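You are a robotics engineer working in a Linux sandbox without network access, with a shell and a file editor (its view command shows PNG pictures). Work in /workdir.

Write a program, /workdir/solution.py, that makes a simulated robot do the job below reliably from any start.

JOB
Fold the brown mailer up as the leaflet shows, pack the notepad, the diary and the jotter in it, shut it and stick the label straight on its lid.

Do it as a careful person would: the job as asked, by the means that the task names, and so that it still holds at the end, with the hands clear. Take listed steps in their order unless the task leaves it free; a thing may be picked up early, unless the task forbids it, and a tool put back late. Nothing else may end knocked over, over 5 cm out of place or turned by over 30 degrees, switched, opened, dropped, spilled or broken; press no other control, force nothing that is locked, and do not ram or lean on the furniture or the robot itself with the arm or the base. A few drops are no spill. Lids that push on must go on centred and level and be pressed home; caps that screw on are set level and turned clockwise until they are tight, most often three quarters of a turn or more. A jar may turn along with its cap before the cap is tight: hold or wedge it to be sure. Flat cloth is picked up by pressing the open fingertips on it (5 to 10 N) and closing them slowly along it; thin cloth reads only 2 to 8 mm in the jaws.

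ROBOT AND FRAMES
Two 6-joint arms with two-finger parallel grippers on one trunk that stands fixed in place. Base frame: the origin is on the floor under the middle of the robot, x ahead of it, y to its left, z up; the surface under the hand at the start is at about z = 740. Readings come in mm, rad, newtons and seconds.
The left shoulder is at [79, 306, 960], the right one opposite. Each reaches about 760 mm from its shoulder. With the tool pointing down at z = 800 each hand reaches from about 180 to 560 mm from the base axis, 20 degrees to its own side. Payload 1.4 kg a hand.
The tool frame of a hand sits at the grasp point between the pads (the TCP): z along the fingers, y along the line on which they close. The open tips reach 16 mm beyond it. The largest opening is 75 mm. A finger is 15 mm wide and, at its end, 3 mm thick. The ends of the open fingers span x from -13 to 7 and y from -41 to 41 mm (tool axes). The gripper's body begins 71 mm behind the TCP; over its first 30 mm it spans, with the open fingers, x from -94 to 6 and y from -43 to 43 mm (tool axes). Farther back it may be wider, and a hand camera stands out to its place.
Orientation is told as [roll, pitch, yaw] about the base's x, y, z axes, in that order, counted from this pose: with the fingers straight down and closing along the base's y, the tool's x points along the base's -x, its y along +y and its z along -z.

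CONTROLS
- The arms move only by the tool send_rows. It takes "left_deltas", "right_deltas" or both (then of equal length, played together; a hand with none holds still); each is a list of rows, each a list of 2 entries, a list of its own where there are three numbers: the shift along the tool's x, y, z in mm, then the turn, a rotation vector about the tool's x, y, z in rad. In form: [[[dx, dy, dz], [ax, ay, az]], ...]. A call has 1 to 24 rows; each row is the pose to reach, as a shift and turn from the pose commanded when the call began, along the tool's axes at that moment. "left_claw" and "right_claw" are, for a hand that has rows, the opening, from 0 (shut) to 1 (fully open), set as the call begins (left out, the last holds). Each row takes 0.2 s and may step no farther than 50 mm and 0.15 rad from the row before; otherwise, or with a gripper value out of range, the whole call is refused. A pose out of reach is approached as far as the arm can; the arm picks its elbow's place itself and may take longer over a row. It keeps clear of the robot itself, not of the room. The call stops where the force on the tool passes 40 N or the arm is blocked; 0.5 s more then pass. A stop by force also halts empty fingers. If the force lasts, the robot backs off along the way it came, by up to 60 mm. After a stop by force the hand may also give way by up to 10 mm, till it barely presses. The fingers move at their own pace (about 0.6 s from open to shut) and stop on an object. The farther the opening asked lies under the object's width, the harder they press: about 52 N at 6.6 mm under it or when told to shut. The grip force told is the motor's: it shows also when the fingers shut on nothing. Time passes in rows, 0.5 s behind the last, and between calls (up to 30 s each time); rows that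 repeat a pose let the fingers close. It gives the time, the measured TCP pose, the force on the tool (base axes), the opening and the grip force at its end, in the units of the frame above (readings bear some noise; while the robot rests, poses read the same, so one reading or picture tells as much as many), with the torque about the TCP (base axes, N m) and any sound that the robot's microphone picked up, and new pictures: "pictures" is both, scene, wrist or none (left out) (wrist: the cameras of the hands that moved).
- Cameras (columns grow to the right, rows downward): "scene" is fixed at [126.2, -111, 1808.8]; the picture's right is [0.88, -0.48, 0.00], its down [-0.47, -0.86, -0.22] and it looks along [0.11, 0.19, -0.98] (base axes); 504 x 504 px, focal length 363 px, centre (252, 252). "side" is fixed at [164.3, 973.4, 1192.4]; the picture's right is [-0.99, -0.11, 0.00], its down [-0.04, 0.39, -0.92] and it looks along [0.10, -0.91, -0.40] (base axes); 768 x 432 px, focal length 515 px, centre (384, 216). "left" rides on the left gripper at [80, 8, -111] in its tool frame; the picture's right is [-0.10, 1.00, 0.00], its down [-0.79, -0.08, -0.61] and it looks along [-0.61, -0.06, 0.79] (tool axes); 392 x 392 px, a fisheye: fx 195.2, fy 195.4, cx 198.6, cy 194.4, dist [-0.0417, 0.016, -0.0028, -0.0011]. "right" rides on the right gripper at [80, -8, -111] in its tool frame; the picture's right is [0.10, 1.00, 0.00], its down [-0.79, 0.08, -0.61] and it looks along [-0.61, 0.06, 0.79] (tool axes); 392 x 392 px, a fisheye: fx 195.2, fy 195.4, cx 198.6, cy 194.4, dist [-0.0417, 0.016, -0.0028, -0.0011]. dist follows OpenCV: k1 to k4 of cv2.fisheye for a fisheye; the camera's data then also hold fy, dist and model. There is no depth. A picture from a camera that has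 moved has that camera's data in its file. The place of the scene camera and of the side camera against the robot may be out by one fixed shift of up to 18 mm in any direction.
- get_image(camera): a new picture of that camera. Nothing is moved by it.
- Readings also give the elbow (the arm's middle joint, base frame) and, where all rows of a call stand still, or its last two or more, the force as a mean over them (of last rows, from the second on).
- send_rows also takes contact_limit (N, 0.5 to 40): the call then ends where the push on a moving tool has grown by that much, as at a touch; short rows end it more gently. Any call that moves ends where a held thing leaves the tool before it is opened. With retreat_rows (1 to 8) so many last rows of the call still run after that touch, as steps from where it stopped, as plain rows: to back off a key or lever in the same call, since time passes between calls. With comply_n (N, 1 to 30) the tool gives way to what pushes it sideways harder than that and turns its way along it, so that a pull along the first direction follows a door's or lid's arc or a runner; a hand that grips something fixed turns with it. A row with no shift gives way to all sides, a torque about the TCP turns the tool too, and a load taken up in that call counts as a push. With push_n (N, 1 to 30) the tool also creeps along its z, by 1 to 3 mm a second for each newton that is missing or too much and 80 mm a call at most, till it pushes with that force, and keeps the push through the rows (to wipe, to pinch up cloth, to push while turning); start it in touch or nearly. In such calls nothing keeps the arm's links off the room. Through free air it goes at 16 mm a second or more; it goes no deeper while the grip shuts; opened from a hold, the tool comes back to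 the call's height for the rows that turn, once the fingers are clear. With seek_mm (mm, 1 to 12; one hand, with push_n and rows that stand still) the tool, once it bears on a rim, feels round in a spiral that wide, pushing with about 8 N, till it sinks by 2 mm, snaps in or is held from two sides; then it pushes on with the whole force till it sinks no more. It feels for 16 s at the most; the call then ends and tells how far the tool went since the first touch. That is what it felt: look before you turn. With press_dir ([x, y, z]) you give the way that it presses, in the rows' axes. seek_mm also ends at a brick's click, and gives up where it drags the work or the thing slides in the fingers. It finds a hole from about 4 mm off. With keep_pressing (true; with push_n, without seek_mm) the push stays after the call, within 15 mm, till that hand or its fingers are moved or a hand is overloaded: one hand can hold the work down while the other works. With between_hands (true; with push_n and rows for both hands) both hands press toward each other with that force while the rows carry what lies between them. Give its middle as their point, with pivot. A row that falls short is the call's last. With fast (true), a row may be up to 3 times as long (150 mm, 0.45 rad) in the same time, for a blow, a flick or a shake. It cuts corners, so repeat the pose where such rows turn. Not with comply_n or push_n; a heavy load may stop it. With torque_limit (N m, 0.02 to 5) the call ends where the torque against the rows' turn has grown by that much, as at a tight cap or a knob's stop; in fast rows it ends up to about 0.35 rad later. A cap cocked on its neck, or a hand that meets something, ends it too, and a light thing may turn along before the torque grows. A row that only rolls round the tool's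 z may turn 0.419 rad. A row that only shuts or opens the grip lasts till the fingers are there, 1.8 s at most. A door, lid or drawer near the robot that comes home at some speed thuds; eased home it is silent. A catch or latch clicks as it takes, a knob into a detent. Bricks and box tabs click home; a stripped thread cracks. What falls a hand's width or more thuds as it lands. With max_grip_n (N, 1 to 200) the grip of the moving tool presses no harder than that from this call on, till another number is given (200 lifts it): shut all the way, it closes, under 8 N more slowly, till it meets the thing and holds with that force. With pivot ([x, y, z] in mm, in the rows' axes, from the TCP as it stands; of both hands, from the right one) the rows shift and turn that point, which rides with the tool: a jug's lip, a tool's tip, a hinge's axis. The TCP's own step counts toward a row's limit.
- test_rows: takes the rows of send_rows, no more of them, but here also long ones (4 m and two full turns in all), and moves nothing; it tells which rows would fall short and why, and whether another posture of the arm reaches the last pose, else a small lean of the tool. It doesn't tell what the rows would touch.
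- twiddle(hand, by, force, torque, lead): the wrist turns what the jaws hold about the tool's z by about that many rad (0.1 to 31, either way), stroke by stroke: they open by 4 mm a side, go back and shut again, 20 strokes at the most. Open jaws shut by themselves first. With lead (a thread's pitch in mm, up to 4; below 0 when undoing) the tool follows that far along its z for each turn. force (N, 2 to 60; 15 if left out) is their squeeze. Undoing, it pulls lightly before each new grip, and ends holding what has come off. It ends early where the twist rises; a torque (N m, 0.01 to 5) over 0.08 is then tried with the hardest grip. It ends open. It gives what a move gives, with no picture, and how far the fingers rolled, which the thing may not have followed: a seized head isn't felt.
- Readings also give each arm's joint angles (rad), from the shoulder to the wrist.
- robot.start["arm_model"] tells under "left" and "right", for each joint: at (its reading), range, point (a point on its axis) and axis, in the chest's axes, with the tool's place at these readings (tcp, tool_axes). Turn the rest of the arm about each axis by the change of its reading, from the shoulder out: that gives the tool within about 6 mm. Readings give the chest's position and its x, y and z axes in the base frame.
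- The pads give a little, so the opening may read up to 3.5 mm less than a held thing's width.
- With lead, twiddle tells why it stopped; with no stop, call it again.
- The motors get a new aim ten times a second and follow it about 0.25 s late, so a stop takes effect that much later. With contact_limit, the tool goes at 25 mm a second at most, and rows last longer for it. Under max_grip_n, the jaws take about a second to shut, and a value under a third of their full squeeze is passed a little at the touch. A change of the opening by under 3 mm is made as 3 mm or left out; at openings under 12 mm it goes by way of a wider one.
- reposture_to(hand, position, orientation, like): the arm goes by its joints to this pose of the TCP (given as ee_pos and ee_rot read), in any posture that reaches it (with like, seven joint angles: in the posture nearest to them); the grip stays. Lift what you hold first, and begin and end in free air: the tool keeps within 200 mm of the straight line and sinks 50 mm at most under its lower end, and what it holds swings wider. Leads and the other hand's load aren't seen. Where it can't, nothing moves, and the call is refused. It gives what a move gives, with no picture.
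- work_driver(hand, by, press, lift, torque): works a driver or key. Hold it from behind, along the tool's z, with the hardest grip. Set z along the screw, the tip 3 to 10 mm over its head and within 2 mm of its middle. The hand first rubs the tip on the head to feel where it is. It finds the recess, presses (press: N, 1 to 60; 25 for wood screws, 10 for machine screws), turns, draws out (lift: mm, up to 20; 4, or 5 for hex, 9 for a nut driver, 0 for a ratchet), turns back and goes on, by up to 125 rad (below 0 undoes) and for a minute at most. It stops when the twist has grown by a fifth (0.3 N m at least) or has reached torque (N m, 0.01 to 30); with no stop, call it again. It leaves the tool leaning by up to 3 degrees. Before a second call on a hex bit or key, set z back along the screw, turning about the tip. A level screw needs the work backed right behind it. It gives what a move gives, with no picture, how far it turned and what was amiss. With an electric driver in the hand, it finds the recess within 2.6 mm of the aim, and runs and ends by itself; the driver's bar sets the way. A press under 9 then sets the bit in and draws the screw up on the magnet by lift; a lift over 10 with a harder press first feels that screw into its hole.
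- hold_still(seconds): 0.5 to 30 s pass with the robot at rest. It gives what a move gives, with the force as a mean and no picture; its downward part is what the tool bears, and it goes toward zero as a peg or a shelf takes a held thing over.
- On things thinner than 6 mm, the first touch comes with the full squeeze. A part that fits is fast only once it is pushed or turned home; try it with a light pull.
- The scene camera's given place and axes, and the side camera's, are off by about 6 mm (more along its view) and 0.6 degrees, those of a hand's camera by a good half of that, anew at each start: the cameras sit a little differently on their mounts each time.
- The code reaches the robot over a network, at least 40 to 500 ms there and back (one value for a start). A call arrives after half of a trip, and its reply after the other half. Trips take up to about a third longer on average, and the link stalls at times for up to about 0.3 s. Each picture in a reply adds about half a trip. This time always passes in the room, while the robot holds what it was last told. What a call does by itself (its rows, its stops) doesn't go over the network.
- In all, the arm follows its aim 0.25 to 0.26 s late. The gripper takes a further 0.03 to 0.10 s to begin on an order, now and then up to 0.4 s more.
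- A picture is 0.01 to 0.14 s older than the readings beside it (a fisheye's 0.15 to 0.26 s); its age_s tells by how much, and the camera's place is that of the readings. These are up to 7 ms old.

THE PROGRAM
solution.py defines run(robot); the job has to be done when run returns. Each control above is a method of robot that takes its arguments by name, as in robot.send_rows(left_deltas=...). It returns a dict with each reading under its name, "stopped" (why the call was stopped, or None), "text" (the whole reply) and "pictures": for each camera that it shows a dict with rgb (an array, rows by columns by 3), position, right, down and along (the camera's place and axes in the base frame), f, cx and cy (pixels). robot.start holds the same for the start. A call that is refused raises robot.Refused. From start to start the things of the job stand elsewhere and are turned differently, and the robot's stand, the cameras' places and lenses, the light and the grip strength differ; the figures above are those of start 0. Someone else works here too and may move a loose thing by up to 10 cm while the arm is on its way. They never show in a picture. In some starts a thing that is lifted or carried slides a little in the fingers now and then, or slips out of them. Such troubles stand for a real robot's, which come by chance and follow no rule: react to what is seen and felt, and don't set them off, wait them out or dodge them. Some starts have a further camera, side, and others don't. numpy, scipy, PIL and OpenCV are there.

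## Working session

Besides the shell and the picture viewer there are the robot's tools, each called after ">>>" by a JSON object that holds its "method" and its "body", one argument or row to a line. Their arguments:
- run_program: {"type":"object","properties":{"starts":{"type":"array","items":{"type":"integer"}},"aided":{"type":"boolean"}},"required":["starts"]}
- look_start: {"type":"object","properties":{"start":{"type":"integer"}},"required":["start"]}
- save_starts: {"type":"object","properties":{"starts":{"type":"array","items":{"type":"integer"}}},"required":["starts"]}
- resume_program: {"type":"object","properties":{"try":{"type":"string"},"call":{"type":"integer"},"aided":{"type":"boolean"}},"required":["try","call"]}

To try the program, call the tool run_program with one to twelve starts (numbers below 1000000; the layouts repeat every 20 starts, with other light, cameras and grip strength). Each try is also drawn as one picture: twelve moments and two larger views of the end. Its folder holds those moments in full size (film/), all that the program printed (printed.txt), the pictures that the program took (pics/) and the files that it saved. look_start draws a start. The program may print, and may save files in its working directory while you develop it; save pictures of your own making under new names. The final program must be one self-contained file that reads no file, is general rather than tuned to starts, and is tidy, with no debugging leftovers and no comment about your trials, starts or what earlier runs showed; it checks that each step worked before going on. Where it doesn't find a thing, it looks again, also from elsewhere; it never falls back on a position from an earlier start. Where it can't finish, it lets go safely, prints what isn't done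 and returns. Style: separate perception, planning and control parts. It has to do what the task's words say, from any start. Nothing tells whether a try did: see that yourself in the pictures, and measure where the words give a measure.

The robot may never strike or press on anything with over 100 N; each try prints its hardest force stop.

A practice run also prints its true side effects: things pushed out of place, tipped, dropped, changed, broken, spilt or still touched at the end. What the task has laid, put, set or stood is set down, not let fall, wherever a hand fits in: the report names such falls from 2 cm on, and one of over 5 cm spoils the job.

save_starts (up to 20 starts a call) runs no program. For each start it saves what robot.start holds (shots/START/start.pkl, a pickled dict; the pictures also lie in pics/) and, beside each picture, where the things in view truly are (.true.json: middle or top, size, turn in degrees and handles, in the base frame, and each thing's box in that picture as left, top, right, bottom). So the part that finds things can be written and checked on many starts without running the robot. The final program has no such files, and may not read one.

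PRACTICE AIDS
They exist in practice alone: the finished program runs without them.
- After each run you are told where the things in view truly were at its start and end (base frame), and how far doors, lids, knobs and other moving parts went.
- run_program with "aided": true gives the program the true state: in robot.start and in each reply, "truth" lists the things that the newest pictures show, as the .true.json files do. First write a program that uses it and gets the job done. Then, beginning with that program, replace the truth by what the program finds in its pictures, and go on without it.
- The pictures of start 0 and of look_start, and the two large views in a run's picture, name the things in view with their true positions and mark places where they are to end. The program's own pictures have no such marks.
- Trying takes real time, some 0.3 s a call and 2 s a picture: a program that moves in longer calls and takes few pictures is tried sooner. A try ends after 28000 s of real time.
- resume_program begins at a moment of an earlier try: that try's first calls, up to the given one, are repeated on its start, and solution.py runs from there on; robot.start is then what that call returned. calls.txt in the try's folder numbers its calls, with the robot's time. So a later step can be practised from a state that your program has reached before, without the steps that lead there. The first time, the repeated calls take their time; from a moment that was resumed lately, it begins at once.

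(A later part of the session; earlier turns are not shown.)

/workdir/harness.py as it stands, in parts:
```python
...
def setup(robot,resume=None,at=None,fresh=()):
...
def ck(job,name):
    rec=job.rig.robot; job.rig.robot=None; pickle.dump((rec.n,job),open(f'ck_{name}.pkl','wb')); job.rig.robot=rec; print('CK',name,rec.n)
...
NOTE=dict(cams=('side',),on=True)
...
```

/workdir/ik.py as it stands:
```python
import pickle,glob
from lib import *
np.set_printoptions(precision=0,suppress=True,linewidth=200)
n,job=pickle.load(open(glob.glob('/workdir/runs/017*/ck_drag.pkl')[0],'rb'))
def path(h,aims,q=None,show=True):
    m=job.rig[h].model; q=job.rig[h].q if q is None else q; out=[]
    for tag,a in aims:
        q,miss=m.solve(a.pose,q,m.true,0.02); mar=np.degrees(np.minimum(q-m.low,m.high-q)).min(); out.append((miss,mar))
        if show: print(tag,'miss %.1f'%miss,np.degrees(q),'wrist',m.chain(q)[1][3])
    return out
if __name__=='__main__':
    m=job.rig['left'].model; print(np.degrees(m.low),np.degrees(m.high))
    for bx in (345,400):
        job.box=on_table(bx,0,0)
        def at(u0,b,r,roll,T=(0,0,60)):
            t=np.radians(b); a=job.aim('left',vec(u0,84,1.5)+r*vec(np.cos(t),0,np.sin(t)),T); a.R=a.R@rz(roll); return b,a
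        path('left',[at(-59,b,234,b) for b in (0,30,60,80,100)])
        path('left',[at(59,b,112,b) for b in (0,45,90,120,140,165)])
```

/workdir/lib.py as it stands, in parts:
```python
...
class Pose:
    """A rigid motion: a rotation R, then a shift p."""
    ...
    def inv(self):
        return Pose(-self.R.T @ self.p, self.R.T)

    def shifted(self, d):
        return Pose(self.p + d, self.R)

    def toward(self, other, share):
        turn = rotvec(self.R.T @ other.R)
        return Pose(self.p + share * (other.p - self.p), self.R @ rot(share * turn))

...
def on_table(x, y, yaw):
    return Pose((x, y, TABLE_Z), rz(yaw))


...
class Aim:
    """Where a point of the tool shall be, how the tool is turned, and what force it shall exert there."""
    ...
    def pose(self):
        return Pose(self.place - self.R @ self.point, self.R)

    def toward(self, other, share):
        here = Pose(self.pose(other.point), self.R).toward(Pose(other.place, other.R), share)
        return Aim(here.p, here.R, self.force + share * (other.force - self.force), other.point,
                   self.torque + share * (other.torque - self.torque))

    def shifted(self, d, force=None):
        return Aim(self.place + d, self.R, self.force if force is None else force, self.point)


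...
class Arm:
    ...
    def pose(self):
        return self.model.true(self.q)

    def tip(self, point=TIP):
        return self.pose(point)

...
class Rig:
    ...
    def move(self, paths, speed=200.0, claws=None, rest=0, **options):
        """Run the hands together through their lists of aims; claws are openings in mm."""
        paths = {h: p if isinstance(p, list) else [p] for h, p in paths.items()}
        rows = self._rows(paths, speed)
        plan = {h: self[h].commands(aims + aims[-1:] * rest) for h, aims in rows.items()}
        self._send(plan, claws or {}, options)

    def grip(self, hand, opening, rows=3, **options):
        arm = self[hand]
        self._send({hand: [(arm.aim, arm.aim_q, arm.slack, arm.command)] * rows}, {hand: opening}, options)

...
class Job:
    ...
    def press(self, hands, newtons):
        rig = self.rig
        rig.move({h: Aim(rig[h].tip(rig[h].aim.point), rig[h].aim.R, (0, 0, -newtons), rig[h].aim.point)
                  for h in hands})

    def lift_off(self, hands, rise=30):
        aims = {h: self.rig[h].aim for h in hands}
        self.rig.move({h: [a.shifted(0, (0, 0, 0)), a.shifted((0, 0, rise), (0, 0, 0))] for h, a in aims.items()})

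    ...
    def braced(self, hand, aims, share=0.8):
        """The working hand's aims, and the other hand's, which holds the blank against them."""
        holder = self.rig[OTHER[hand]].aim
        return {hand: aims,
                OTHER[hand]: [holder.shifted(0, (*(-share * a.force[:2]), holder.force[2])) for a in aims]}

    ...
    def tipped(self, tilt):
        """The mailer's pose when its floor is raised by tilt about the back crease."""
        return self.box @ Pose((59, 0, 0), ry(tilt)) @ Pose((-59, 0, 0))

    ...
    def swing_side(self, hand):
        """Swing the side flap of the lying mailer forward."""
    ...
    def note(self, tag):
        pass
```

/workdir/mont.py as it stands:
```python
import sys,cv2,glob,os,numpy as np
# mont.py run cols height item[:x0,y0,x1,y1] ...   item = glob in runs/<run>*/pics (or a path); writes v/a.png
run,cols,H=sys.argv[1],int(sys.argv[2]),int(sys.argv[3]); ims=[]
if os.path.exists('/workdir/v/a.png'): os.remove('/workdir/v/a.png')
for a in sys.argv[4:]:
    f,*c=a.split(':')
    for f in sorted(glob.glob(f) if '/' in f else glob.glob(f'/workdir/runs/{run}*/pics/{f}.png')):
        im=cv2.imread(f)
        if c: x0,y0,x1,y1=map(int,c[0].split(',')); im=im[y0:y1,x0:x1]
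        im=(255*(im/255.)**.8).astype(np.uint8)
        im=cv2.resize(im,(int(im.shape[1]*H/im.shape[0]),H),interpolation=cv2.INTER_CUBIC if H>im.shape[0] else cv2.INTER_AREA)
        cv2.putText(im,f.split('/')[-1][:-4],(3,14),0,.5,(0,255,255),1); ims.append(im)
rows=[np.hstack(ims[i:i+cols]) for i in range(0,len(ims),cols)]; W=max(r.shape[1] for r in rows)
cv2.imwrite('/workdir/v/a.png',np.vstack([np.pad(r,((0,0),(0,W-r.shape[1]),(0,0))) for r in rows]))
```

```bash
cd /workdir && python3 mont.py 045 2 500 'p162*_side:150,60,600,400' 'p174*_side:150,60,600,400' 'p180*_side:150,60,600,400' 'p181*_left'; cat src/c_vision.py src/d_scene.py
```

```text
# =============================================================================
# Perception
# =============================================================================

class Picture:
    """A camera's picture with its lens, its given pose and its colour classes."""

    def __init__(self, name, data):
        self.name = name
        self.rgb = np.asarray(data["rgb"])
        axes = np.column_stack([data["right"], data["down"], data["along"]])
        self.pose = Pose(data["position"], Rotation.from_matrix(axes).as_matrix())
        self.focal = vec(data["f"], data.get("fy", data["f"]))
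        self.centre = vec(data["cx"], data["cy"]) - 0.5
        self.dist = np.array(data["dist"], float) if data.get("model") == "fisheye" else None
        self.smooth = cv2.GaussianBlur(self.rgb.astype(np.float32), (0, 0), 0.6) + 2.0
        red, green, blue = np.moveaxis(self.smooth, 2, 0)
        self.light = self.smooth.mean(2)
        self.warm, self.yellow = np.log(red / green), np.log(green / blue)
        self.table = (self.warm < -0.06) & (self.yellow > -0.3) & (self.light > 22)
        self.card = (self.warm > 0.09) & (self.warm + self.yellow > 0.3) & (self.yellow > 0.13) & (self.light > 25)

    def project(self, points, pose=None):
        """Pixels of base-frame points, seen from the given pose."""
        pose = pose or self.pose
        local = (np.asarray(points, float) - pose.p) @ pose.R
        if self.dist is None:
            return self.centre + self.focal * local[..., :2] / np.maximum(local[..., 2:], 1.0)
        radius = np.hypot(local[..., 0], local[..., 1]) + 1e-9
        angle = np.arctan2(radius, local[..., 2])
        return self.centre + self.focal * local[..., :2] * (self._bent(np.minimum(angle, 1.7)) / radius)[..., None]

    def _bent(self, angle):
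        k, t = self.dist, angle * angle
        return angle * (1 + t * (k[0] + t * (k[1] + t * (k[2] + t * k[3]))))

    def rays(self, pixels):
        """Unit directions of pixels in the camera's own axes."""
        xy = (np.asarray(pixels, float) - self.centre) / self.focal
        radius = np.linalg.norm(xy, axis=-1, keepdims=True) + 1e-9
        if self.dist is None:
            angle = np.arctan(radius)
        else:
            angles = np.linspace(0, 1.7, 400)
            angle = np.interp(radius, self._bent(angles), angles)
        return np.concatenate([xy / radius * np.sin(angle), np.cos(angle)], -1)

    def inside(self, pixels):
        height, width = self.light.shape
        ok = ((pixels >= 2) & (pixels <= (width - 3, height - 3))).all(-1)
        if self.dist is not None:
            ok &= np.linalg.norm(pixels - self.centre, axis=-1) < 192
        return ok

    @staticmethod
    def sample(layer, pixels):
        flat = np.asarray(pixels, np.float32).reshape(-1, 2)
        layer = layer.astype(np.float32, copy=False)
        planes = [layer] if layer.ndim == 2 else np.moveaxis(layer, 2, 0)
        values = [ndimage.map_coordinates(p, flat.T[::-1], order=1) for p in planes]
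        return np.stack(values, -1).reshape(np.shape(pixels)[:-1] + layer.shape[2:])


class Shape:
    """The mailer's panels and edge samples, placed by a pose and crease angles."""

    def __init__(self, spacing=5.0):
        self.samples = {}
        for name, (_, _, _, outline) in PANELS.items():
            points, normals = outline_samples(outline, spacing)
            rim, _ = outline_samples(outline, 12.0)
            self.samples[name] = (points, normals)

    def edges(self, pose, folds):
        """Edge points on both faces, the edge's direction there and its outward normal."""
        poses = panel_poses(folds)
        faces, along, outward = [], [], []
        for name, (points, normals) in self.samples.items():
            place = pose @ poses[name]
            zero = np.zeros((len(points), 1))
            faces.append(np.stack([place(np.hstack([points, zero + z])) for z in (0, CARD)], 1))
            along.append(np.hstack([-normals[:, 1:], normals[:, :1], zero]) @ place.R.T)
            outward.append(np.hstack([normals, zero]) @ place.R.T)
        return np.concatenate(faces), np.concatenate(along), np.concatenate(outward)

    @staticmethod
    def mask(picture, camera, pose, folds, scale=2):
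        """The mailer's silhouette, drawn `scale` times finer than the picture."""
        mask = np.zeros(np.array(picture.light.shape) * scale, np.uint8)
        for name, place in panel_poses(folds).items():
            corners = np.array(PANELS[name][3], float)
            steps = np.linspace(0, 1, 6, endpoint=False)[:, None]
            rim = (corners[:, None] + steps * (np.roll(corners, -1, 0) - corners)[:, None]).reshape(-1, 2)
            for z in (0, CARD / 2, CARD):
                pixels = picture.project((pose @ place)(np.column_stack([rim, np.full(len(rim), z)])), camera)
                pixels = np.clip((pixels + 0.5) * scale - 0.5, -4000, 4000)
                cv2.fillPoly(mask, [np.round(pixels * 8).astype(np.int32)], 1, shift=3)
        return mask


SHAPE = Shape()


def silhouette(picture, camera, pose, folds):
    """Edge samples on the mailer's outline: (index, face), pixel, outward normal in the picture."""
    faces, along, _ = SHAPE.edges(pose, folds)
    pixels = picture.project(faces, camera)
    tangent = picture.project(faces[:, 0] + along, camera) - pixels[:, 0]
    tangent /= np.linalg.norm(tangent, axis=1, keepdims=True) + 1e-9
    normal = tangent[:, ::-1] * (1, -1)
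    mask = SHAPE.mask(picture, camera, pose, folds)
    found = []
    for sign in (1, -1):
        face = (sign * np.einsum("nfk,nk->nf", pixels, normal)).argmax(1)
        pixel = pixels[np.arange(len(face)), face]
        ok = picture.inside(pixel)
        for reach in (1.5, 3.0):
            probe = np.round((pixel + sign * reach * normal + 0.5) * 2 - 0.5).astype(int)
            probe = np.clip(probe, 0, np.array(mask.shape[::-1]) - 1)
            ok &= mask[probe[:, 1], probe[:, 0]] == 0
        found.append((np.flatnonzero(ok), face[ok], pixel[ok], sign * normal[ok]))
    return [np.concatenate(part) for part in zip(*found)]


def card_edges(picture, pixels, normals, reach):
    """How far along each normal the nearest step from card to table lies (nan: none)."""
    steps = np.arange(-reach - 3, reach + 3.01, 0.5)
    line = pixels[:, None] + steps[:, None] * normals[:, None]
    seen = picture.inside(line)
    card = (picture.sample(picture.card, line) > 0.5) & seen
    table = (picture.sample(picture.table, line) > 0.5) & seen
    colour = picture.sample(picture.smooth, line)
    level = colour[..., 0] - colour[..., 1] - 0.04 * colour[..., 1]
    k = np.arange(6, len(steps) - 6)
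    middle = (level[:, k - 4] + level[:, k + 5]) / 2
    crossing = (level[:, k] >= middle) & (level[:, k + 1] < middle) & card[:, k - 5] & table[:, k + 6]
    offset = steps[k] + 0.5 * (level[:, k] - middle) / np.maximum(level[:, k] - level[:, k + 1], 1e-6)
    offset = np.where(crossing, offset, np.inf)
    best = offset[np.arange(len(offset)), np.abs(offset).argmin(1)]
    return np.where(np.isfinite(best), best, np.nan)


def fit_edges(pictures, state, sigmas, reaches, start=None):
    """Fit parameters so that the mailer's drawn outline lies on its edges in the pictures.

    state(x) gives (camera poses, the mailer's pose, crease angles); the prior on x is zero
    with these sigmas.  Returns x, its covariance and the share of the outline that was matched.
    """
    sigmas = np.asarray(sigmas, float)
    x = np.zeros(len(sigmas)) if start is None else np.array(start, float)
    for reach in reaches:
        cameras, pose, folds = state(x)
        matches, drawn = [], 0
        for picture, camera in zip(pictures, cameras):
            index, face, pixel, normal = silhouette(picture, camera, pose, folds)
            offset = card_edges(picture, pixel, normal, reach) if len(index) else np.zeros(0)
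            ok = np.isfinite(offset)
            matches.append((index[ok], face[ok], pixel[ok] + offset[ok, None] * normal[ok], normal[ok]))
            drawn += len(index)

        def residuals(y):
            cams, place, angles = state(y)
            faces = SHAPE.edges(place, angles)[0]
            return np.concatenate([np.einsum("nk,nk->n", p.project(faces[i, f], c) - target, n)
                                   for p, c, (i, f, target, n) in zip(pictures, cams, matches)])

        r = residuals(x)
        nudges = np.diag(sigmas * 1e-3)
        J = np.column_stack([(residuals(x + d) - r) * 1e3 for d in nudges])
        step, scale = np.zeros(len(x)), max(0.6, reach / 4)
        for _ in range(8):
            weight = 0.5 / scale ** 2 / (1 + ((r + J @ step) / scale) ** 2) ** 2
            H = J.T @ (J * weight[:, None]) + np.eye(len(x))
            step = -np.linalg.solve(H, J.T @ (weight * r) + x / sigmas)
        x = x + step * sigmas
    matched = np.sum(np.abs(r + J @ step) < 1.2)
    return x, np.linalg.inv(H) * np.outer(sigmas, sigmas), matched, drawn


def table_grid(step, x_range=(100, 860), y_range=(-660, 700), z=TABLE_Z):
    xs, ys = np.arange(*x_range, step), np.arange(*y_range, step)
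    X, Y = np.meshgrid(xs, ys, indexing="ij")
    return np.stack([X, Y, np.full(X.shape, z)], -1).astype(float)


def from_above(picture, layer, grid, camera=None):
    """A layer of a picture as it lies on a level grid; zero where the picture shows nothing."""
    pixels = picture.project(grid, camera)
    return picture.sample(layer, pixels) * picture.inside(pixels)


def find_blank(pictures):
    """The flat blank's rough pose: where its outline best covers card and is ringed by table."""
    step, half = 4.0, 80
    grid = table_grid(step, (-150, 900), (-700, 700))
    evidence = sum(from_above(p, p.card.astype(np.float32) - p.table, grid) for p in pictures).astype(np.float32)
    best = (-np.inf, None)
    for yaw in np.arange(-60, 60.1, 2.0):
        stencil = np.zeros((2 * half + 1,) * 2, np.uint8)
        for _, _, _, outline in PANELS.values():
            cells = np.array(outline) @ rz(yaw)[:2, :2].T / step + half
            cv2.fillPoly(stencil, [np.round(cells[:, ::-1] * 8).astype(np.int32)], 1, shift=3)
        ringed = 2.0 * stencil - cv2.dilate(stencil, np.ones((13, 13), np.uint8))
        score = cv2.matchTemplate(evidence, ringed.astype(np.float32), cv2.TM_CCORR) / stencil.sum()
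        i, j = np.unravel_index(score.argmax(), score.shape)
        if score[i, j] > best[0]:
            best = (score[i, j], on_table(*grid[i + half, j + half, :2], yaw))
    return best[1] if best[0] > 0.4 else None


def locate_camera(picture, camera, mailer):
    """A camera's pose in the flat blank's frame, with its covariance; None if too little is seen."""
    def state(x):
        return [Pose(camera.p + x[:3], rot(np.radians(x[3:])) @ camera.R)], mailer, {}

    x, covariance, matched, drawn = fit_edges([picture], state, [15] * 3 + [4] * 3, [24, 16, 10, 6, 3, 2, 2])
    if matched < max(90, 0.4 * drawn):
        return None
    return mailer.inv() @ state(x)[0][0], covariance + np.diag([0.15] * 3 + [0.004] * 3)


class Calibration:
    """Finds the arms' errors, the fixed cameras' poses and the blank's pose from views of the flat blank."""

    FIXED_SIGMA = vec(11, 11, 12, 0.6, 0.6, 0.6)

    def __init__(self, models, mailer):
        self.models, self.mailer = models, mailer
        self.views, self.fixed = [], {}

    def joints(self, picture):
        """The joint readings at which a hand camera's picture was taken."""
        model = self.models[picture.name]
        return model.solve(picture.pose @ model.mount.inv(), model.at)[0]

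    def camera(self, picture):
        if picture.name in self.models:
            return self.models[picture.name].camera(self.joints(picture))
        return self.fixed.get(picture.name, picture.pose)

    def add(self, picture):
        found = locate_camera(picture, self.camera(picture), self.mailer)
        if found:
            q = self.joints(picture) if picture.name in self.models else None
            torque = None if q is None else self.models[picture.name].gravity_torque(q)
            self.views.append((picture.name, picture.pose, q, torque, found[0], np.linalg.cholesky(found[1])))
            self._solve()
        return found is not None

    def _solve(self):
        count = len(ArmModel.ERROR_MEAN)

        def errors(x, hand):
            first = 3 + count * HANDS.index(hand)
            return ArmModel.ERROR_MEAN + ArmModel.ERROR_SIGMA * x[first:first + count]

        def residuals(x):
            mailer, out = on_table(*x[:3]), [x[3:]]
            for name, given, q, torque, local, root in self.views:
                seen = mailer @ local
                expected = given if q is None else self.models[name].camera(q, errors(x, name), torque)
                miss = np.r_[expected.p - seen.p, np.degrees(rotvec(expected.R @ seen.R.T))]
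                miss = miss / self.FIXED_SIGMA if q is None else np.linalg.solve(root, miss)
                out.append(miss / (1 + miss @ miss / 25) ** 0.25)
            return np.concatenate(out)

        x = np.r_[self.mailer.p[:2], self.mailer.yaw, np.concatenate(
            [(self.models[h].errors - ArmModel.ERROR_MEAN) / ArmModel.ERROR_SIGMA for h in HANDS])]
        x = least_squares(residuals, x, method="lm", xtol=1e-4, ftol=1e-4).x
        self.mailer = on_table(*x[:3])
        for hand in HANDS:
            self.models[hand].errors = errors(x, hand)
        self.fixed = {name: self.mailer @ local for name, _, q, _, local, _ in self.views if q is None}
```

View /workdir/v/a.png

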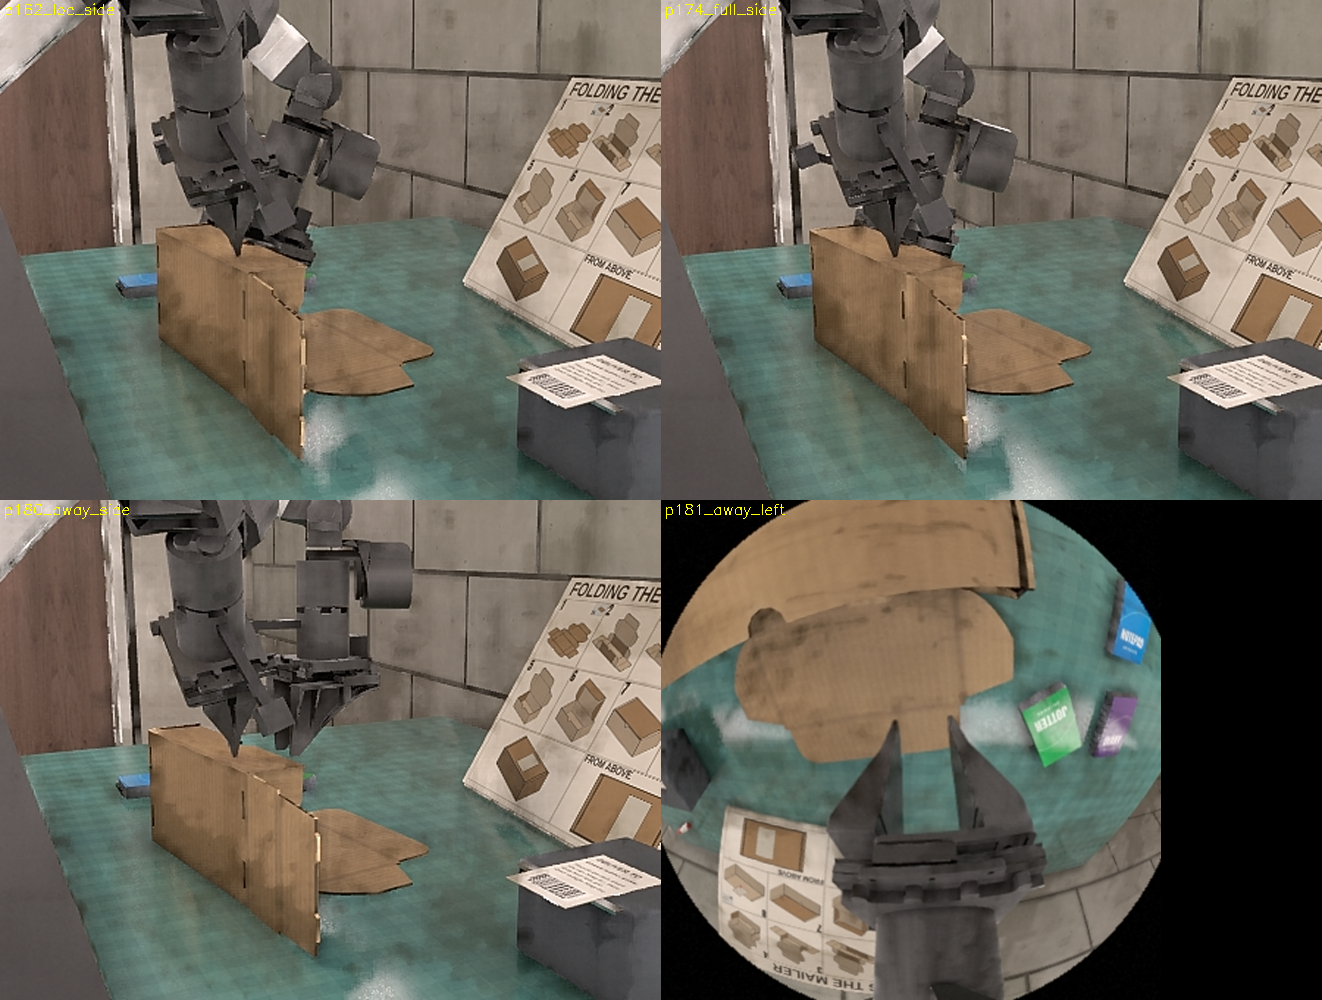

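```bash
cd /workdir && cat > solution.py <<'EOF'
import sys
sys.path.insert(0,'/workdir')
from harness import *
@guard
def run(robot):
    job,rec=setup(robot,('044','t130')); rig=job.rig
    A=job.aim; here=job.here; L,R='left','right'
    NOTE['cams']=('side',); job.locate()
    for n in (12,6,2):
        job.press([R],n); job.note(f'p{n}')
    job.locate()
    for w,X,v in ((32,30,96),(20,28,101),(0,28,105)):
        rig.move({L:A(L,(X,v,38),(0,-21,0),(-2,0,0),frame=job.lying)},claws={L:w},rest=4,speed=40,max_grip_n=30); job.note(f'w{w}')
    rig.grip(L,0,5,max_grip_n=200); job.note('full'); ck(job,'squeezed')
    rig.grip(L,30,5); job.note('open')
    rig.move({L:[A(L,(75,105,60),(0,-10,0),frame=job.lying),A(L,(140,60,90),(0,0,0),frame=job.lying)]}); job.note('away')
EOF
```

```text
(no output)
```

>>> {"method": "resume_program", "body": {
  "try": "runs/044_start15",
  "call": 161,
  "aided": true
}}

```text
start 15: the program ran to its end; ended at 274 s after 22 calls; force stops 0; side effects: order box front is still touched; picture: runs/046_start15/film.png
truly, at the start (base frame, mm): brown mailer middle [322.0, -11.0, 741.0], turned -82.0 degrees; notepad middle [342.0, 322.0, 748.0], turned -13.0 degrees; brown mailer inside top [326.0, -10.0, 743.0], turned -82.0 degrees; diary middle [472.0, 390.0, 748.0], turned 6.0 degrees; jotter middle [472.0, 270.0, 748.0], turned -127.0 degrees; label middle [506.0, -268.0, 815.0], turned -88.0 degrees; brown mailer front wall middle [235.0, -23.0, 741.0], turned to 0.0 degrees (shut 90.0, open 0.0); brown mailer left inner wall middle [295.0, 189.0, 741.0], turned to 0.0 degrees (shut 90.0, open 0.0); brown mailer right front ear middle [254.0, -153.0, 741.0], turned to -0.0 degrees (shut 90.0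, open 0.0); brown mailer right outer wall middle [341.0, -147.0, 741.0], turned to 0.0 degrees (shut 90.0, open 0.0); brown mailer left wall top middle [299.0, 157.0, 741.0], turned to 0.0 degrees (shut 90.0, open 0.0); brown mailer left back ear middle [390.0, 131.0, 741.0], turned to 0.0 degrees (shut 90.0, open 0.0); brown mailer left front ear middle [219.0, 107.0, 741.0], turned to -0.0 degrees (shut 90.0, open 0.0); brown mailer back wall middle [410.0, 1.0, 741.0], turned to -0.0 degrees (shut 90.0, open 0.0); brown mailer left outer wall middle [304.0, 125.0, 741.0], turned to 0.0 degrees (shut 90.0, open 0.0); brown mailer right wall top middle [345.0, -179.0, 741.0], turned to 0.0 degrees (shut 90.0, open 0.0)
truly, at the end (base frame, mm): brown mailer middle [290.0, 45.0, 802.0], turned -55.0 degrees; notepad middle [337.0, 365.0, 748.0], turned -1.0 degrees; brown mailer inside top [291.0, 46.0, 798.0], turned -55.0 degrees; diary middle [472.0, 390.0, 748.0], turned 6.0 degrees; jotter middle [481.0, 290.0, 748.0], turned -143.0 degrees; label middle [506.0, -268.0, 815.0], turned -88.0 degrees; brown mailer front wall middle [316.0, 63.0, 860.0], turned to 89.6 degrees (shut 90.0, open 0.0); brown mailer right front ear middle [375.0, -25.0, 833.0], turned to 87.4 degrees (shut 90.0, open 0.0); brown mailer tuck flap middle [449.0, 158.0, 742.0], turned to 0.1 degrees (shut 90.0, open 0.0); brown mailer right outer wall middle [369.0, -67.0, 801.0], turned to -1.5 degrees (shut 90.0, open 0.0); brown mailer lid middle [382.0, 111.0, 742.0], turned to 0.5 degrees (shut 90.0, open 0.0); brown mailer right wall top middle [387.0, -94.0, 800.0], turned to -0.3 degrees (shut 90.0, open 0.0); brown mailer back wall middle [311.0, 61.0, 743.0], turned to 92.3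 degrees (shut 90.0, open 0.0); brown mailer left lid wing middle [314.0, 208.0, 746.0], turned to 6.5 degrees (shut 90.0, open 0.0); brown mailer left front ear middle [253.0, 148.0, 835.0], turned to 88.4 degrees (shut 90.0, open 0.0); brown mailer right inner wall middle [404.0, -121.0, 800.0], turned to 0.3 degrees (shut 90.0, open 0.0)
truly, parts that move: brown mailer front wall turns from 90 (shut) to 0 (open) degrees: 0 at the start, 0 to 91.6 on the way, 89.6 at the end; brown mailer left inner wall turns from 90 (shut) to 0 (open) degrees: 0 at the start, 0 to 57.8 on the way, 52.1 at the end; brown mailer right front ear turns from 90 (shut) to 0 (open) degrees: -0 at the start, -0 to 87.4 on the way, 87.4 at the end; brown mailer right outer wall turns from 90 (shut) to 0 (open) degrees: 0 at the start, -7.7 to 0 on the way, -1.5 at the end; brown mailer left wall top turns from 90 (shut) to 0 (open) degrees: 0 at the start, 0 to 0 on the way, 0 at the end; brown mailer left back ear turns from 90 (shut) to 0 (open) degrees: 0 at the start, 0 to 0 on the way, 0 at the end; brown mailer left front ear turns from 90 (shut) to 0 (open) degrees: -0 at the start, -0 to 89.6 on the way, 88.4 at the end; brown mailer back wall turns from 90 (shut) to 0 (open) degrees: -0 at the start, -0 to 92.3 on the way, 92.3 at the end
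```

```bash
cd /workdir && cat runs/046*/log.txt; grep -n "def ev" -r ik.py | head; cat runs/044*/log.txt | tail -22
```

```text
resumed at 161 off 0.3
  TRUE[163] loc [314.5  58.8  61.5] ypr [ 7.9 91.3  0.3] back=91 front=92 Lfe=90 Lo=90 Lw=6 Rbe=73 Rfe=87 Ro=-8 | ~Lbe=90 Li=67 Lt=70
     box [254.7  50.9] 7.9 tilt 91.3
 [164] p12 l [108.1  80.4  44.7] e[-9.3  9.6 -0.3] r3 F[-1.4  0.6 -0.8] w44 | r [ 87.9 -53.4 118.5] e[1.3 3.8 2.3] r1 F[-5.7 -2.2 13.3] w0
  TRUE[165] p12 [314.5  58.8  61.5] ypr [ 7.9 91.5  0.3] back=91 front=92 Lfe=90 Lo=90 Lw=6 Rbe=73 Rfe=87 Ro=-8 | ~Lbe=90 Li=67 Lt=70
 [166] p6 l [104.3  85.1  46.7] e[-13.1  14.3   1.7] r4 F[-0.9  0.2 -0.4] w44 | r [ 84.5 -48.3 119.4] e[-3.4  5.1  0.9] r1 F[-4.6 -2.6  5.2] w0
  TRUE[167] p6 [307.8  59.8  61.7] ypr [11.5 91.7  0.3] back=92 front=92 Lfe=89 Lo=84 Lw=6 Rbe=73 Rfe=87 Ro=-6 | ~Lbe=90 Li=67 Lt=70
 [168] p2 l [101.1  88.8  48.6] e[-16.3  18.1   3.6] r6 F[-1.2  0.3  1.4] w44 | r [ 82.9 -45.1 120.4] e[-1.6  3.3  1. ] r1 F[1.2 0.3 3.9] w0
  TRUE[169] p2 [302.6  59.5  61.8] ypr [15.7 92.1  0.4] back=92 front=91 Lfe=89 Lo=77 Lw=6 Rbe=73 Rfe=87 Ro=-4 | ~Lbe=90 Li=67 Lt=70
  TRUE[171] loc [302.6  59.5  61.8] ypr [15.7 92.1  0.4] back=92 front=91 Lfe=89 Li=58 Lo=77 Lw=6 Rbe=73 Rfe=87 Ro=-4 | ~Lbe=90 Lt=62
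     box [243.6  43.4] 15.7 tilt 92.1
 [172] w32 l [86.3 98.7 37.5] e[-4.2  2.7 -0.5] r1 F[ 4.4 -3.3 -1.8] w33 | r [ 88.8 -51.8 120.5] e[-1.   3.4  1.1] r1 F[-1.5 -1.2  3. ] w0
  TRUE[173] w32 [290.1  47.5  62.3] ypr [32.1 92.4  0.4] back=92 front=90 Lfe=89 Li=56 Lo=76 Lw=6 Rbe=73 Rfe=87 Ro=-2 | ~Lbe=90 Lt=60
 [174] w20 l [ 83.7 103.6  36.8] e[-4.8  2.6 -1.2] r1 F[ 3.3 -2.1 -0.8] w20 | r [ 88.9 -51.8 120.5] e[-0.9  3.4  1. ] r1 F[-0.8 -1.2  3.8] w0
  TRUE[175] w20 [289.6  46.6  62.3] ypr [32.9 92.5  0.4] back=92 front=90 Lfe=89 Li=56 Lo=76 Lw=6 Rbe=73 Rfe=87 Ro=-2 | ~Lbe=90 Lt=61
 [176] w0 l [ 82.1 108.4  37.4] e[-6.4  3.4 -0.6] r1 F[ 3.3 -3.4 -1.9] w0 | r [ 89.  -52.  120.5] e[-0.8  3.3  1. ] r1 F[-1.5 -1.5  4.1] w0
  TRUE[177] w0 [289.4  45.8  62.4] ypr [33.8 92.7  0.5] back=92 front=90 Lfe=88 Li=52 Lo=74 Lw=6 Rbe=73 Rfe=87 Ro=-2 | ~Lbe=90 Lt=57
 [178] full l [ 82.1 108.5  37.4] e[-6.4  3.5 -0.6] r1 F[ 3.4 -2.  -1.4] w0 | r [ 89.1 -51.9 120.6] e[-0.7  3.3  1.2] r1 F[-0.2 -1.8  3.3] w0
  TRUE[179] full [289.3  45.8  62.4] ypr [33.8 92.7  0.5] back=92 front=90 Lfe=88 Li=52 Lo=74 Lw=6 Rbe=73 Rfe=87 Ro=-2 | ~Lbe=90 Lt=57
CK squeezed 179
 [180] open l [ 82.3 108.9  38. ] e[-6.2  3.9  0. ] r1 F[ 4.  -3.  -1.6] w30 | r [ 89.5 -52.  120.9] e[-0.3  3.2  1.4] r1 F[-2.4 -1.5  3.3] w0
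  TRUE[181] open [288.8  44.3  62.4] ypr [35.3 92.7  0.5] back=92 front=90 Lfe=88 Li=52 Lo=74 Lw=6 Rbe=73 Rfe=87 Ro=-2 | ~Lbe=90 Lt=56
 [182] away l [197.   61.3  89.2] e[-3.5  1.3 -0.8] r1 F[-6.3  3.8 -0.7] w30 | r [ 89.6 -52.  120.9] e[-0.2  3.3  1.4] r0 F[-1.5 -1.8  2.3] w0
  TRUE[183] away [288.8  44.4  62.6] ypr [35.3 92.8  0.5] back=92 front=90 Li=52 Lw=6 Rbe=73 Rfe=87 Ro=-2 | ~Lbe=90 Lfe=88 Lo=74 Lt=57
     box [267.3  61.3] 0.1 tilt 56.5
CK laid 135
 [139] anchored l [171.5 127.    3.1] e[-0.5  2.  -1.6] r1 F[ 3.2  0.3 12. ] w0 | r [-11.2 -47.  139.4] e[-1.4 -2.  -3.1] r0 F[ 0.8 -1.8  0.8] w0
  TRUE[140] anchored [294.2  61.2  50.8] ypr [-0.1 56.9 -0. ] back=56 front=57 Lbe=76 Rfe=87 | ~Lfe=86 Rbe=74
 [141] square l [171.5 127.    3.1] e[-0.5  2.  -1.6] r1 F[ 4.6 -0.4 12.3] w0 | r [ 70.7 -50.6 120. ] e[-26.3  -5.6  -1.8] r6 F[-8.8 -5.3 14.9] w0
  TRUE[142] square [318.5  61.3  60.4] ypr [-0.1 82.7  0. ] front=92 Lbe=76 Lfe=86 Lo=-3 Lt=-2 Rbe=73 Rfe=87 | ~back=83
 [144] pressed l [172.2 124.4  65.2] e[ 0.2 -0.5  0.5] r0 F[-1.3  0.9 -2.5] w0 | r [ 70.4 -54.3 116.2] e[-0.3 -3.8 -3.8] r1 F[ 0.2 -0.8 18.7] w0
  TRUE[145] pressed [320.7  61.3  60.4] ypr [ 0.2 85.5  0.1] front=92 Lbe=76 Lfe=86 Lo=-2 Lt=-1 Lw=7 Rbe=73 Rfe=87 | ~back=86
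  TRUE[147] loc [321.1  61.3  60.5] ypr [ 0.1 85.9  0. ] front=92 Lbe=76 Lfe=86 Lo=-2 Lt=-1 Lw=7 Rbe=73 Rfe=87 | ~back=86
     box [266.3  61.2] 0.1 tilt 85.9
CK square 147
 [149] swung l [160.9 110.4  80. ] e[ 0.6 -5.3  0. ] r1 F[-5.9  2.4  0.3] w0 | r [ 76.7 -52.2 117.2] e[ 5.  -1.7 -2.8] r2 F[ 0.7 -1.  17.9] w0
  TRUE[151] swung [323.2  61.4  60.7] ypr [ 0.1 87.8  0.1] front=92 Lbe=89 Lfe=89 Li=5 Lo=86 Lt=6 Lw=7 Rbe=73 Rfe=87 | ~back=88
CK swung 151
 [153] t45 l [143.1  73.5  45.6] e[-7.3 -7.1  0.6] r1 F[-2.2  2.4  1. ] w44 | r [ 82.4 -52.  117.3] e[10.7 -1.5 -2.7] r3 F[-2.6 -2.6 15.9] w0
  TRUE[155] t45 [325.7  61.1  60.7] ypr [ 0.2 90.   0.1] back=90 front=92 Lbe=90 Lfe=90 Li=13 Lo=90 Lt=58 Lw=7 Rfe=87 | ~Rbe=73
 [156] t90 l [116.2  70.7  43.3] e[-5.3  4.5 -1.7] r1 F[ 8.8 -0.2 -0.5] w44 | r [ 83.6 -53.7 117.2] e[11.9 -3.2 -2.9] r3 F[-1.6 -0.4 16.6] w0
  TRUE[158] t90 [319.5  60.   61.3] ypr [ 4.4 90.8  0.2] back=91 front=92 Lbe=90 Lfe=90 Li=29 Lo=90 Lw=7 Rfe=87 Ro=-4 | ~Lt=67 Rbe=73
CK t90 158
 [159] t130 l [85.7 82.5 44.2] e[-9.4  6.9 -0.8] r2 F[-1.5 -0.9 -0.7] w44 | r [ 81.8 -55.3 116.2] e[10.1 -4.8 -3.8] r3 F[-1.2  2.6 17.5] w0
  TRUE[161] t130 [314.4  58.8  61.6] ypr [ 7.9 91.4  0.4] back=91 front=92 Lbe=90 Lfe=90 Li=67 Lo=90 Lw=6 Rbe=73 Rfe=87 Ro=-8 | ~Lt=70
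CK t130 161
```

```bash
cd /workdir
cat > solution.py <<'EOF'
import sys
sys.path.insert(0,'/workdir')
from harness import *
@guard
def run(robot):
    job,rec=setup(robot,('045','squeezed')); rig=job.rig
    A=job.aim; here=job.here; L,R='left','right'
    NOTE['cams']=('side',); job.locate()
    a=rig[L].aim
    rig.move({L:Aim(rig[L].tip(),rig[L].pose.R,(0,0,-3))})
    job.lift_off([R],50); job.note('free')
    job.swing_side(R)
    a=rig[R].aim
    rig.move(job.braced(R,[a.shifted(0,(0,0,0)),a.shifted(job.box.R@(-25,-65,0),(0,0,0)),a.shifted(job.box.R@(-25,-130,110),(0,0,0))]))
    job.note('pre'); job.locate(); ck(job,'pre')
    rel=job.tipped(job.tilt).inv()@Pose(rig[L].tip(),rig[L].pose.R); print(rel.p)
    start,goal=job.box,on_table(375,10,0); aims=[]
    for s,t in ((0,90),(.15,75),(.45,55),(.8,38),(1,26)):
        job.box=start.toward(goal,s); T=job.tipped(t)@rel; aims.append(Aim(T.p+(0,0,2),T.R))
    rig.move({L:aims},speed=100,rest=1); job.note('t26')
    rig.move({L:[Aim(job.tipped(12)(rel.p),T.R,(0,0,-6)),Aim(job.box(rel.p),T.R,(0,0,-10))]},speed=40,rest=1,claws={L:0},max_grip_n=20); job.note('down')
    ck(job,'down')
    for n in (18,26,32):
        job.press([L],n); job.note(f'p{n}')
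    job.press([L],2)
    rig.grip(L,30,5); job.note('open'); job.locate()
EOF
```

```text
(no output)
```

>>> {"method": "resume_program", "body": {
  "try": "runs/045_start15",
  "call": 175,
  "aided": true
}}

```text
start 15: the program ran to its end; ended at 280 s after 12 calls; force stops 0; side effects: order box left side is still touched; order box left inner is still touched; order box left roll is still touched; picture: runs/047_start15/film.png
truly, at the start (base frame, mm): brown mailer middle [322.0, -11.0, 741.0], turned -82.0 degrees; notepad middle [342.0, 322.0, 748.0], turned -13.0 degrees; brown mailer inside top [326.0, -10.0, 743.0], turned -82.0 degrees; diary middle [472.0, 390.0, 748.0], turned 6.0 degrees; jotter middle [472.0, 270.0, 748.0], turned -127.0 degrees; label middle [506.0, -268.0, 815.0], turned -88.0 degrees; brown mailer front wall middle [235.0, -23.0, 741.0], turned to 0.0 degrees (shut 90.0, open 0.0); brown mailer left inner wall middle [295.0, 189.0, 741.0], turned to 0.0 degrees (shut 90.0, open 0.0); brown mailer right front ear middle [254.0, -153.0, 741.0], turned to -0.0 degrees (shut 90.0, open 0.0); brown mailer right outer wall middle [341.0, -147.0, 741.0], turned to 0.0 degrees (shut 90.0, open 0.0); brown mailer left wall top middle [299.0, 157.0, 741.0], turned to 0.0 degrees (shut 90.0, open 0.0); brown mailer left back ear middle [390.0, 131.0, 741.0], turned to 0.0 degrees (shut 90.0, open 0.0); brown mailer left front ear middle [219.0, 107.0, 741.0], turned to -0.0 degrees (shut 90.0, open 0.0); brown mailer back wall middle [410.0, 1.0, 741.0], turned to -0.0 degrees (shut 90.0, open 0.0); brown mailer left outer wall middle [304.0, 125.0, 741.0], turned to 0.0 degrees (shut 90.0, open 0.0);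 brown mailer right wall top middle [345.0, -179.0, 741.0], turned to 0.0 degrees (shut 90.0, open 0.0)
truly, at the end (base frame, mm): brown mailer middle [313.0, 57.0, 802.0], turned -80.0 degrees; notepad middle [337.0, 365.0, 748.0], turned -1.0 degrees; brown mailer inside top [315.0, 58.0, 798.0], turned -80.0 degrees; diary middle [472.0, 390.0, 748.0], turned 6.0 degrees; jotter middle [481.0, 290.0, 748.0], turned -143.0 degrees; label middle [506.0, -268.0, 815.0], turned -88.0 degrees; brown mailer left outer wall middle [323.0, 169.0, 802.0], turned to 90.1 degrees (shut 90.0, open 0.0); brown mailer left front ear middle [325.0, 166.0, 838.0], turned to 89.7 degrees (shut 90.0, open 0.0); brown mailer right front ear middle [362.0, -41.0, 839.0], turned to 87.4 degrees (shut 90.0, open 0.0); brown mailer left lid wing middle [407.0, 194.0, 744.0], turned to 6.5 degrees (shut 90.0, open 0.0); brown mailer right back ear middle [361.0, -48.0, 768.0], turned to 73.5 degrees (shut 90.0, open 0.0); brown mailer right outer wall middle [339.0, -78.0, 803.0], turned to 2.5 degrees (shut 90.0, open 0.0); brown mailer right lid wing middle [449.0, -38.0, 742.0], turned to 0.3 degrees (shut 90.0, open 0.0); brown mailer right inner wall middle [375.0, -125.0, 803.0], turned to -0.3 degrees (shut 90.0, open 0.0); brown mailer right wall top middle [348.0, -108.0, 803.0], turned to 43.7 degrees (shut 90.0, open 0.0); brown mailer back wall middle [342.0, 62.0, 742.0], turned to 88.8 degrees (shut 90.0, open 0.0)
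truly, parts that move: brown mailer front wall turns from 90 (shut) to 0 (open) degrees: 0 at the start, 0 to 91.5 on the way, 82.7 at the end; brown mailer left inner wall turns from 90 (shut) to 0 (open) degrees: 0 at the start, 0 to 0 on the way, 0 at the end; brown mailer right front ear turns from 90 (shut) to 0 (open) degrees: -0 at the start, -0 to 87.4 on the way, 87.4 at the end; brown mailer right outer wall turns from 90 (shut) to 0 (open) degrees: 0 at the start, -9 to 2.5 on the way, 2.5 at the end; brown mailer left wall top turns from 90 (shut) to 0 (open) degrees: 0 at the start, 0 to 0 on the way, 0 at the end; brown mailer left back ear turns from 90 (shut) to 0 (open) degrees: 0 at the start, 0 to 0 on the way, 0 at the end; brown mailer left front ear turns from 90 (shut) to 0 (open) degrees: -0 at the start, -0 to 89.7 on the way, 89.7 at the end; brown mailer back wall turns from 90 (shut) to 0 (open) degrees: -0 at the start, -0 to 91.3 on the way, 88.8 at the end
```

```bash
cd /workdir && cat runs/047*/log.txt; python3 mont.py 047 3 340 'p*_side:130,30,620,400'
```

```text
resumed at 175 off 0.2
  TRUE[177] loc [310.2  57.7  60.8] ypr [ 9.5 90.2  0.1] back=90 front=92 Lfe=90 Lo=90 Lw=6 Rbe=73 Rfe=87 Ro=-8 | ~Lbe=90 Li=111 Lt=69
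     box [251.8  48. ] 9.5 tilt 90.2
 [179] free l [104.7 105.2  41.2] e[ 1.9  1.4 -0.7] r1 F[ 1.6 -1.6  2.4] w8 | r [ 80.2 -51.8 171.7] e[ 1.2 -0.9  1.7] r1 F[-0.1 -0.3 -3.3] w0
  TRUE[180] free [309.8  58.   61.3] ypr [ 9.2 90.1 -0.1] back=90 front=92 Lfe=90 Lo=90 Rbe=73 Rfe=87 Ro=-2 | ~Lbe=90 Li=111 Lt=69 Lw=7
 [183] swung l [104.2 102.5  42.7] e[ 1.4 -1.3  0.8] r2 F[0.2 1.  1.9] w8 | r [ 158.9 -103.7   83.3] e[-1.4 12.   3.3] r2 F[-7.  -2.   0.9] w0
  TRUE[184] swung [311.9  57.   62.6] ypr [10.4 90.  -0.2] back=89 front=83 Lfe=90 Lo=90 Rbe=74 Rfe=87 Ro=2 Rt=44 | ~Lbe=90 Li=111 Lt=69 Lw=7 lid=1
EXC Blocked the right hand cannot reach [ 426. -172.  930.] [('run', 14), ('move', 647), ('commands', 618)]
 [184] at exc l [104.2 102.5  42.7] e[ 1.4 -1.3  0.8] r2 F[0.2 1.  1.9] w8 | r [ 158.9 -103.7   83.3] e[-1.4 12.   3.3] r2 F[-7.  -2.   0.9] w0
  TRUE[187] exc ([313.0, 57.0, 802.0], 10.0, 90) back=89 front=83 Lfe=90 Lo=90 Lw=6 Rbe=74 Rfe=87 Ro=2 Rt=44
```

View /workdir/v/a.png

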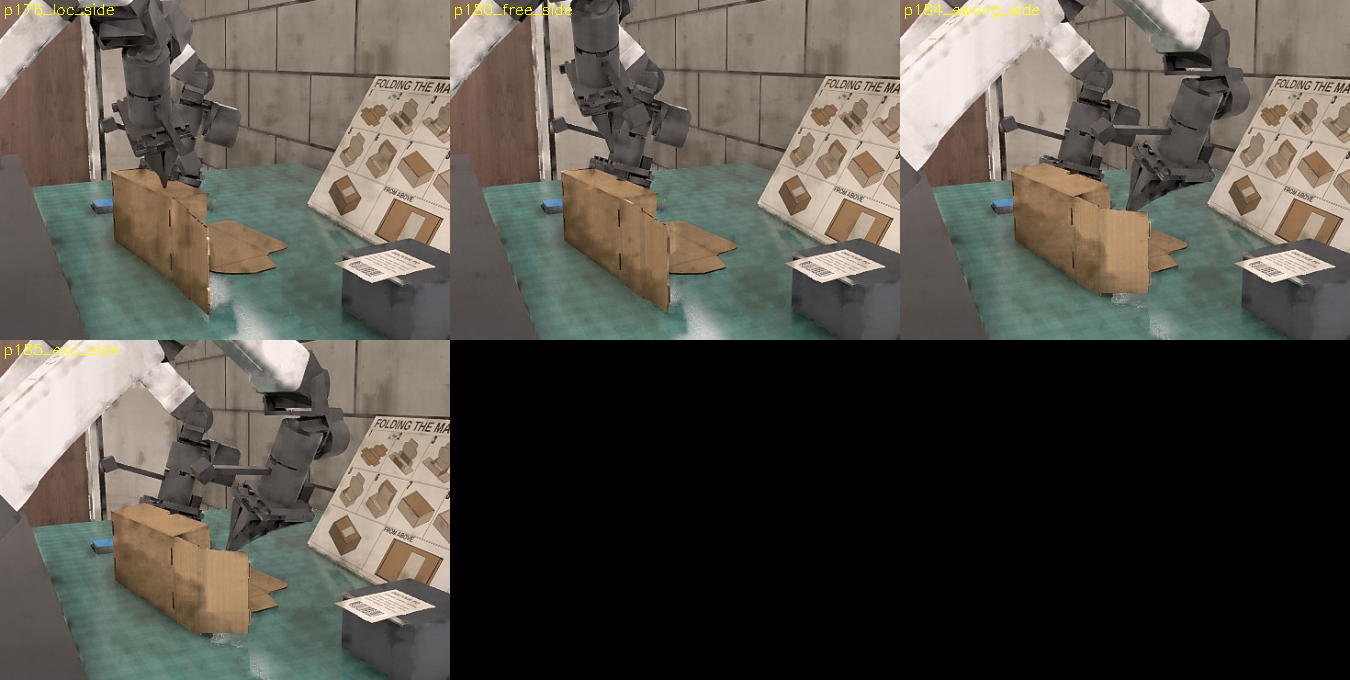

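```bash
cd /workdir
cat > solution.py <<'EOF'
import sys
sys.path.insert(0,'/workdir')
from harness import *
@guard
def run(robot):
    job,rec=setup(robot,('045','squeezed')); rig=job.rig
    A=job.aim; here=job.here; L,R='left','right'
    NOTE['cams']=('side',); job.locate()
    rig.move({L:Aim(rig[L].tip(),rig[L].pose.R,(0,0,-3))})
    job.lift_off([R],50); rig.move({R:A(R,(40,220,190),(0,0,10))}); job.note('free')
    rel=job.tipped(job.tilt).inv()@Pose(rig[L].tip(),rig[L].pose.R); print(rel.p)
    start,goal=job.box,on_table(375,10,0); aims=[]
    for s,t in ((0,90),(.15,75),(.45,55),(.8,38),(1,26)):
        job.box=start.toward(goal,s); T=job.tipped(t)@rel; aims.append(Aim(T.p+(0,0,2),T.R))
    rig.move({L:aims},speed=100,rest=1); job.note('t26')
    rig.move({L:[Aim(job.tipped(12)(rel.p),T.R,(0,0,-6)),Aim(job.box(rel.p),T.R,(0,0,-10))]},speed=40,rest=1,claws={L:0},max_grip_n=20); job.note('down')
    ck(job,'down')
    for n in (18,26,32):
        job.press([L],n); job.note(f'p{n}')
    job.press([L],2)
    rig.grip(L,30,5); job.note('open'); job.locate()
EOF
```

```text
(no output)
```

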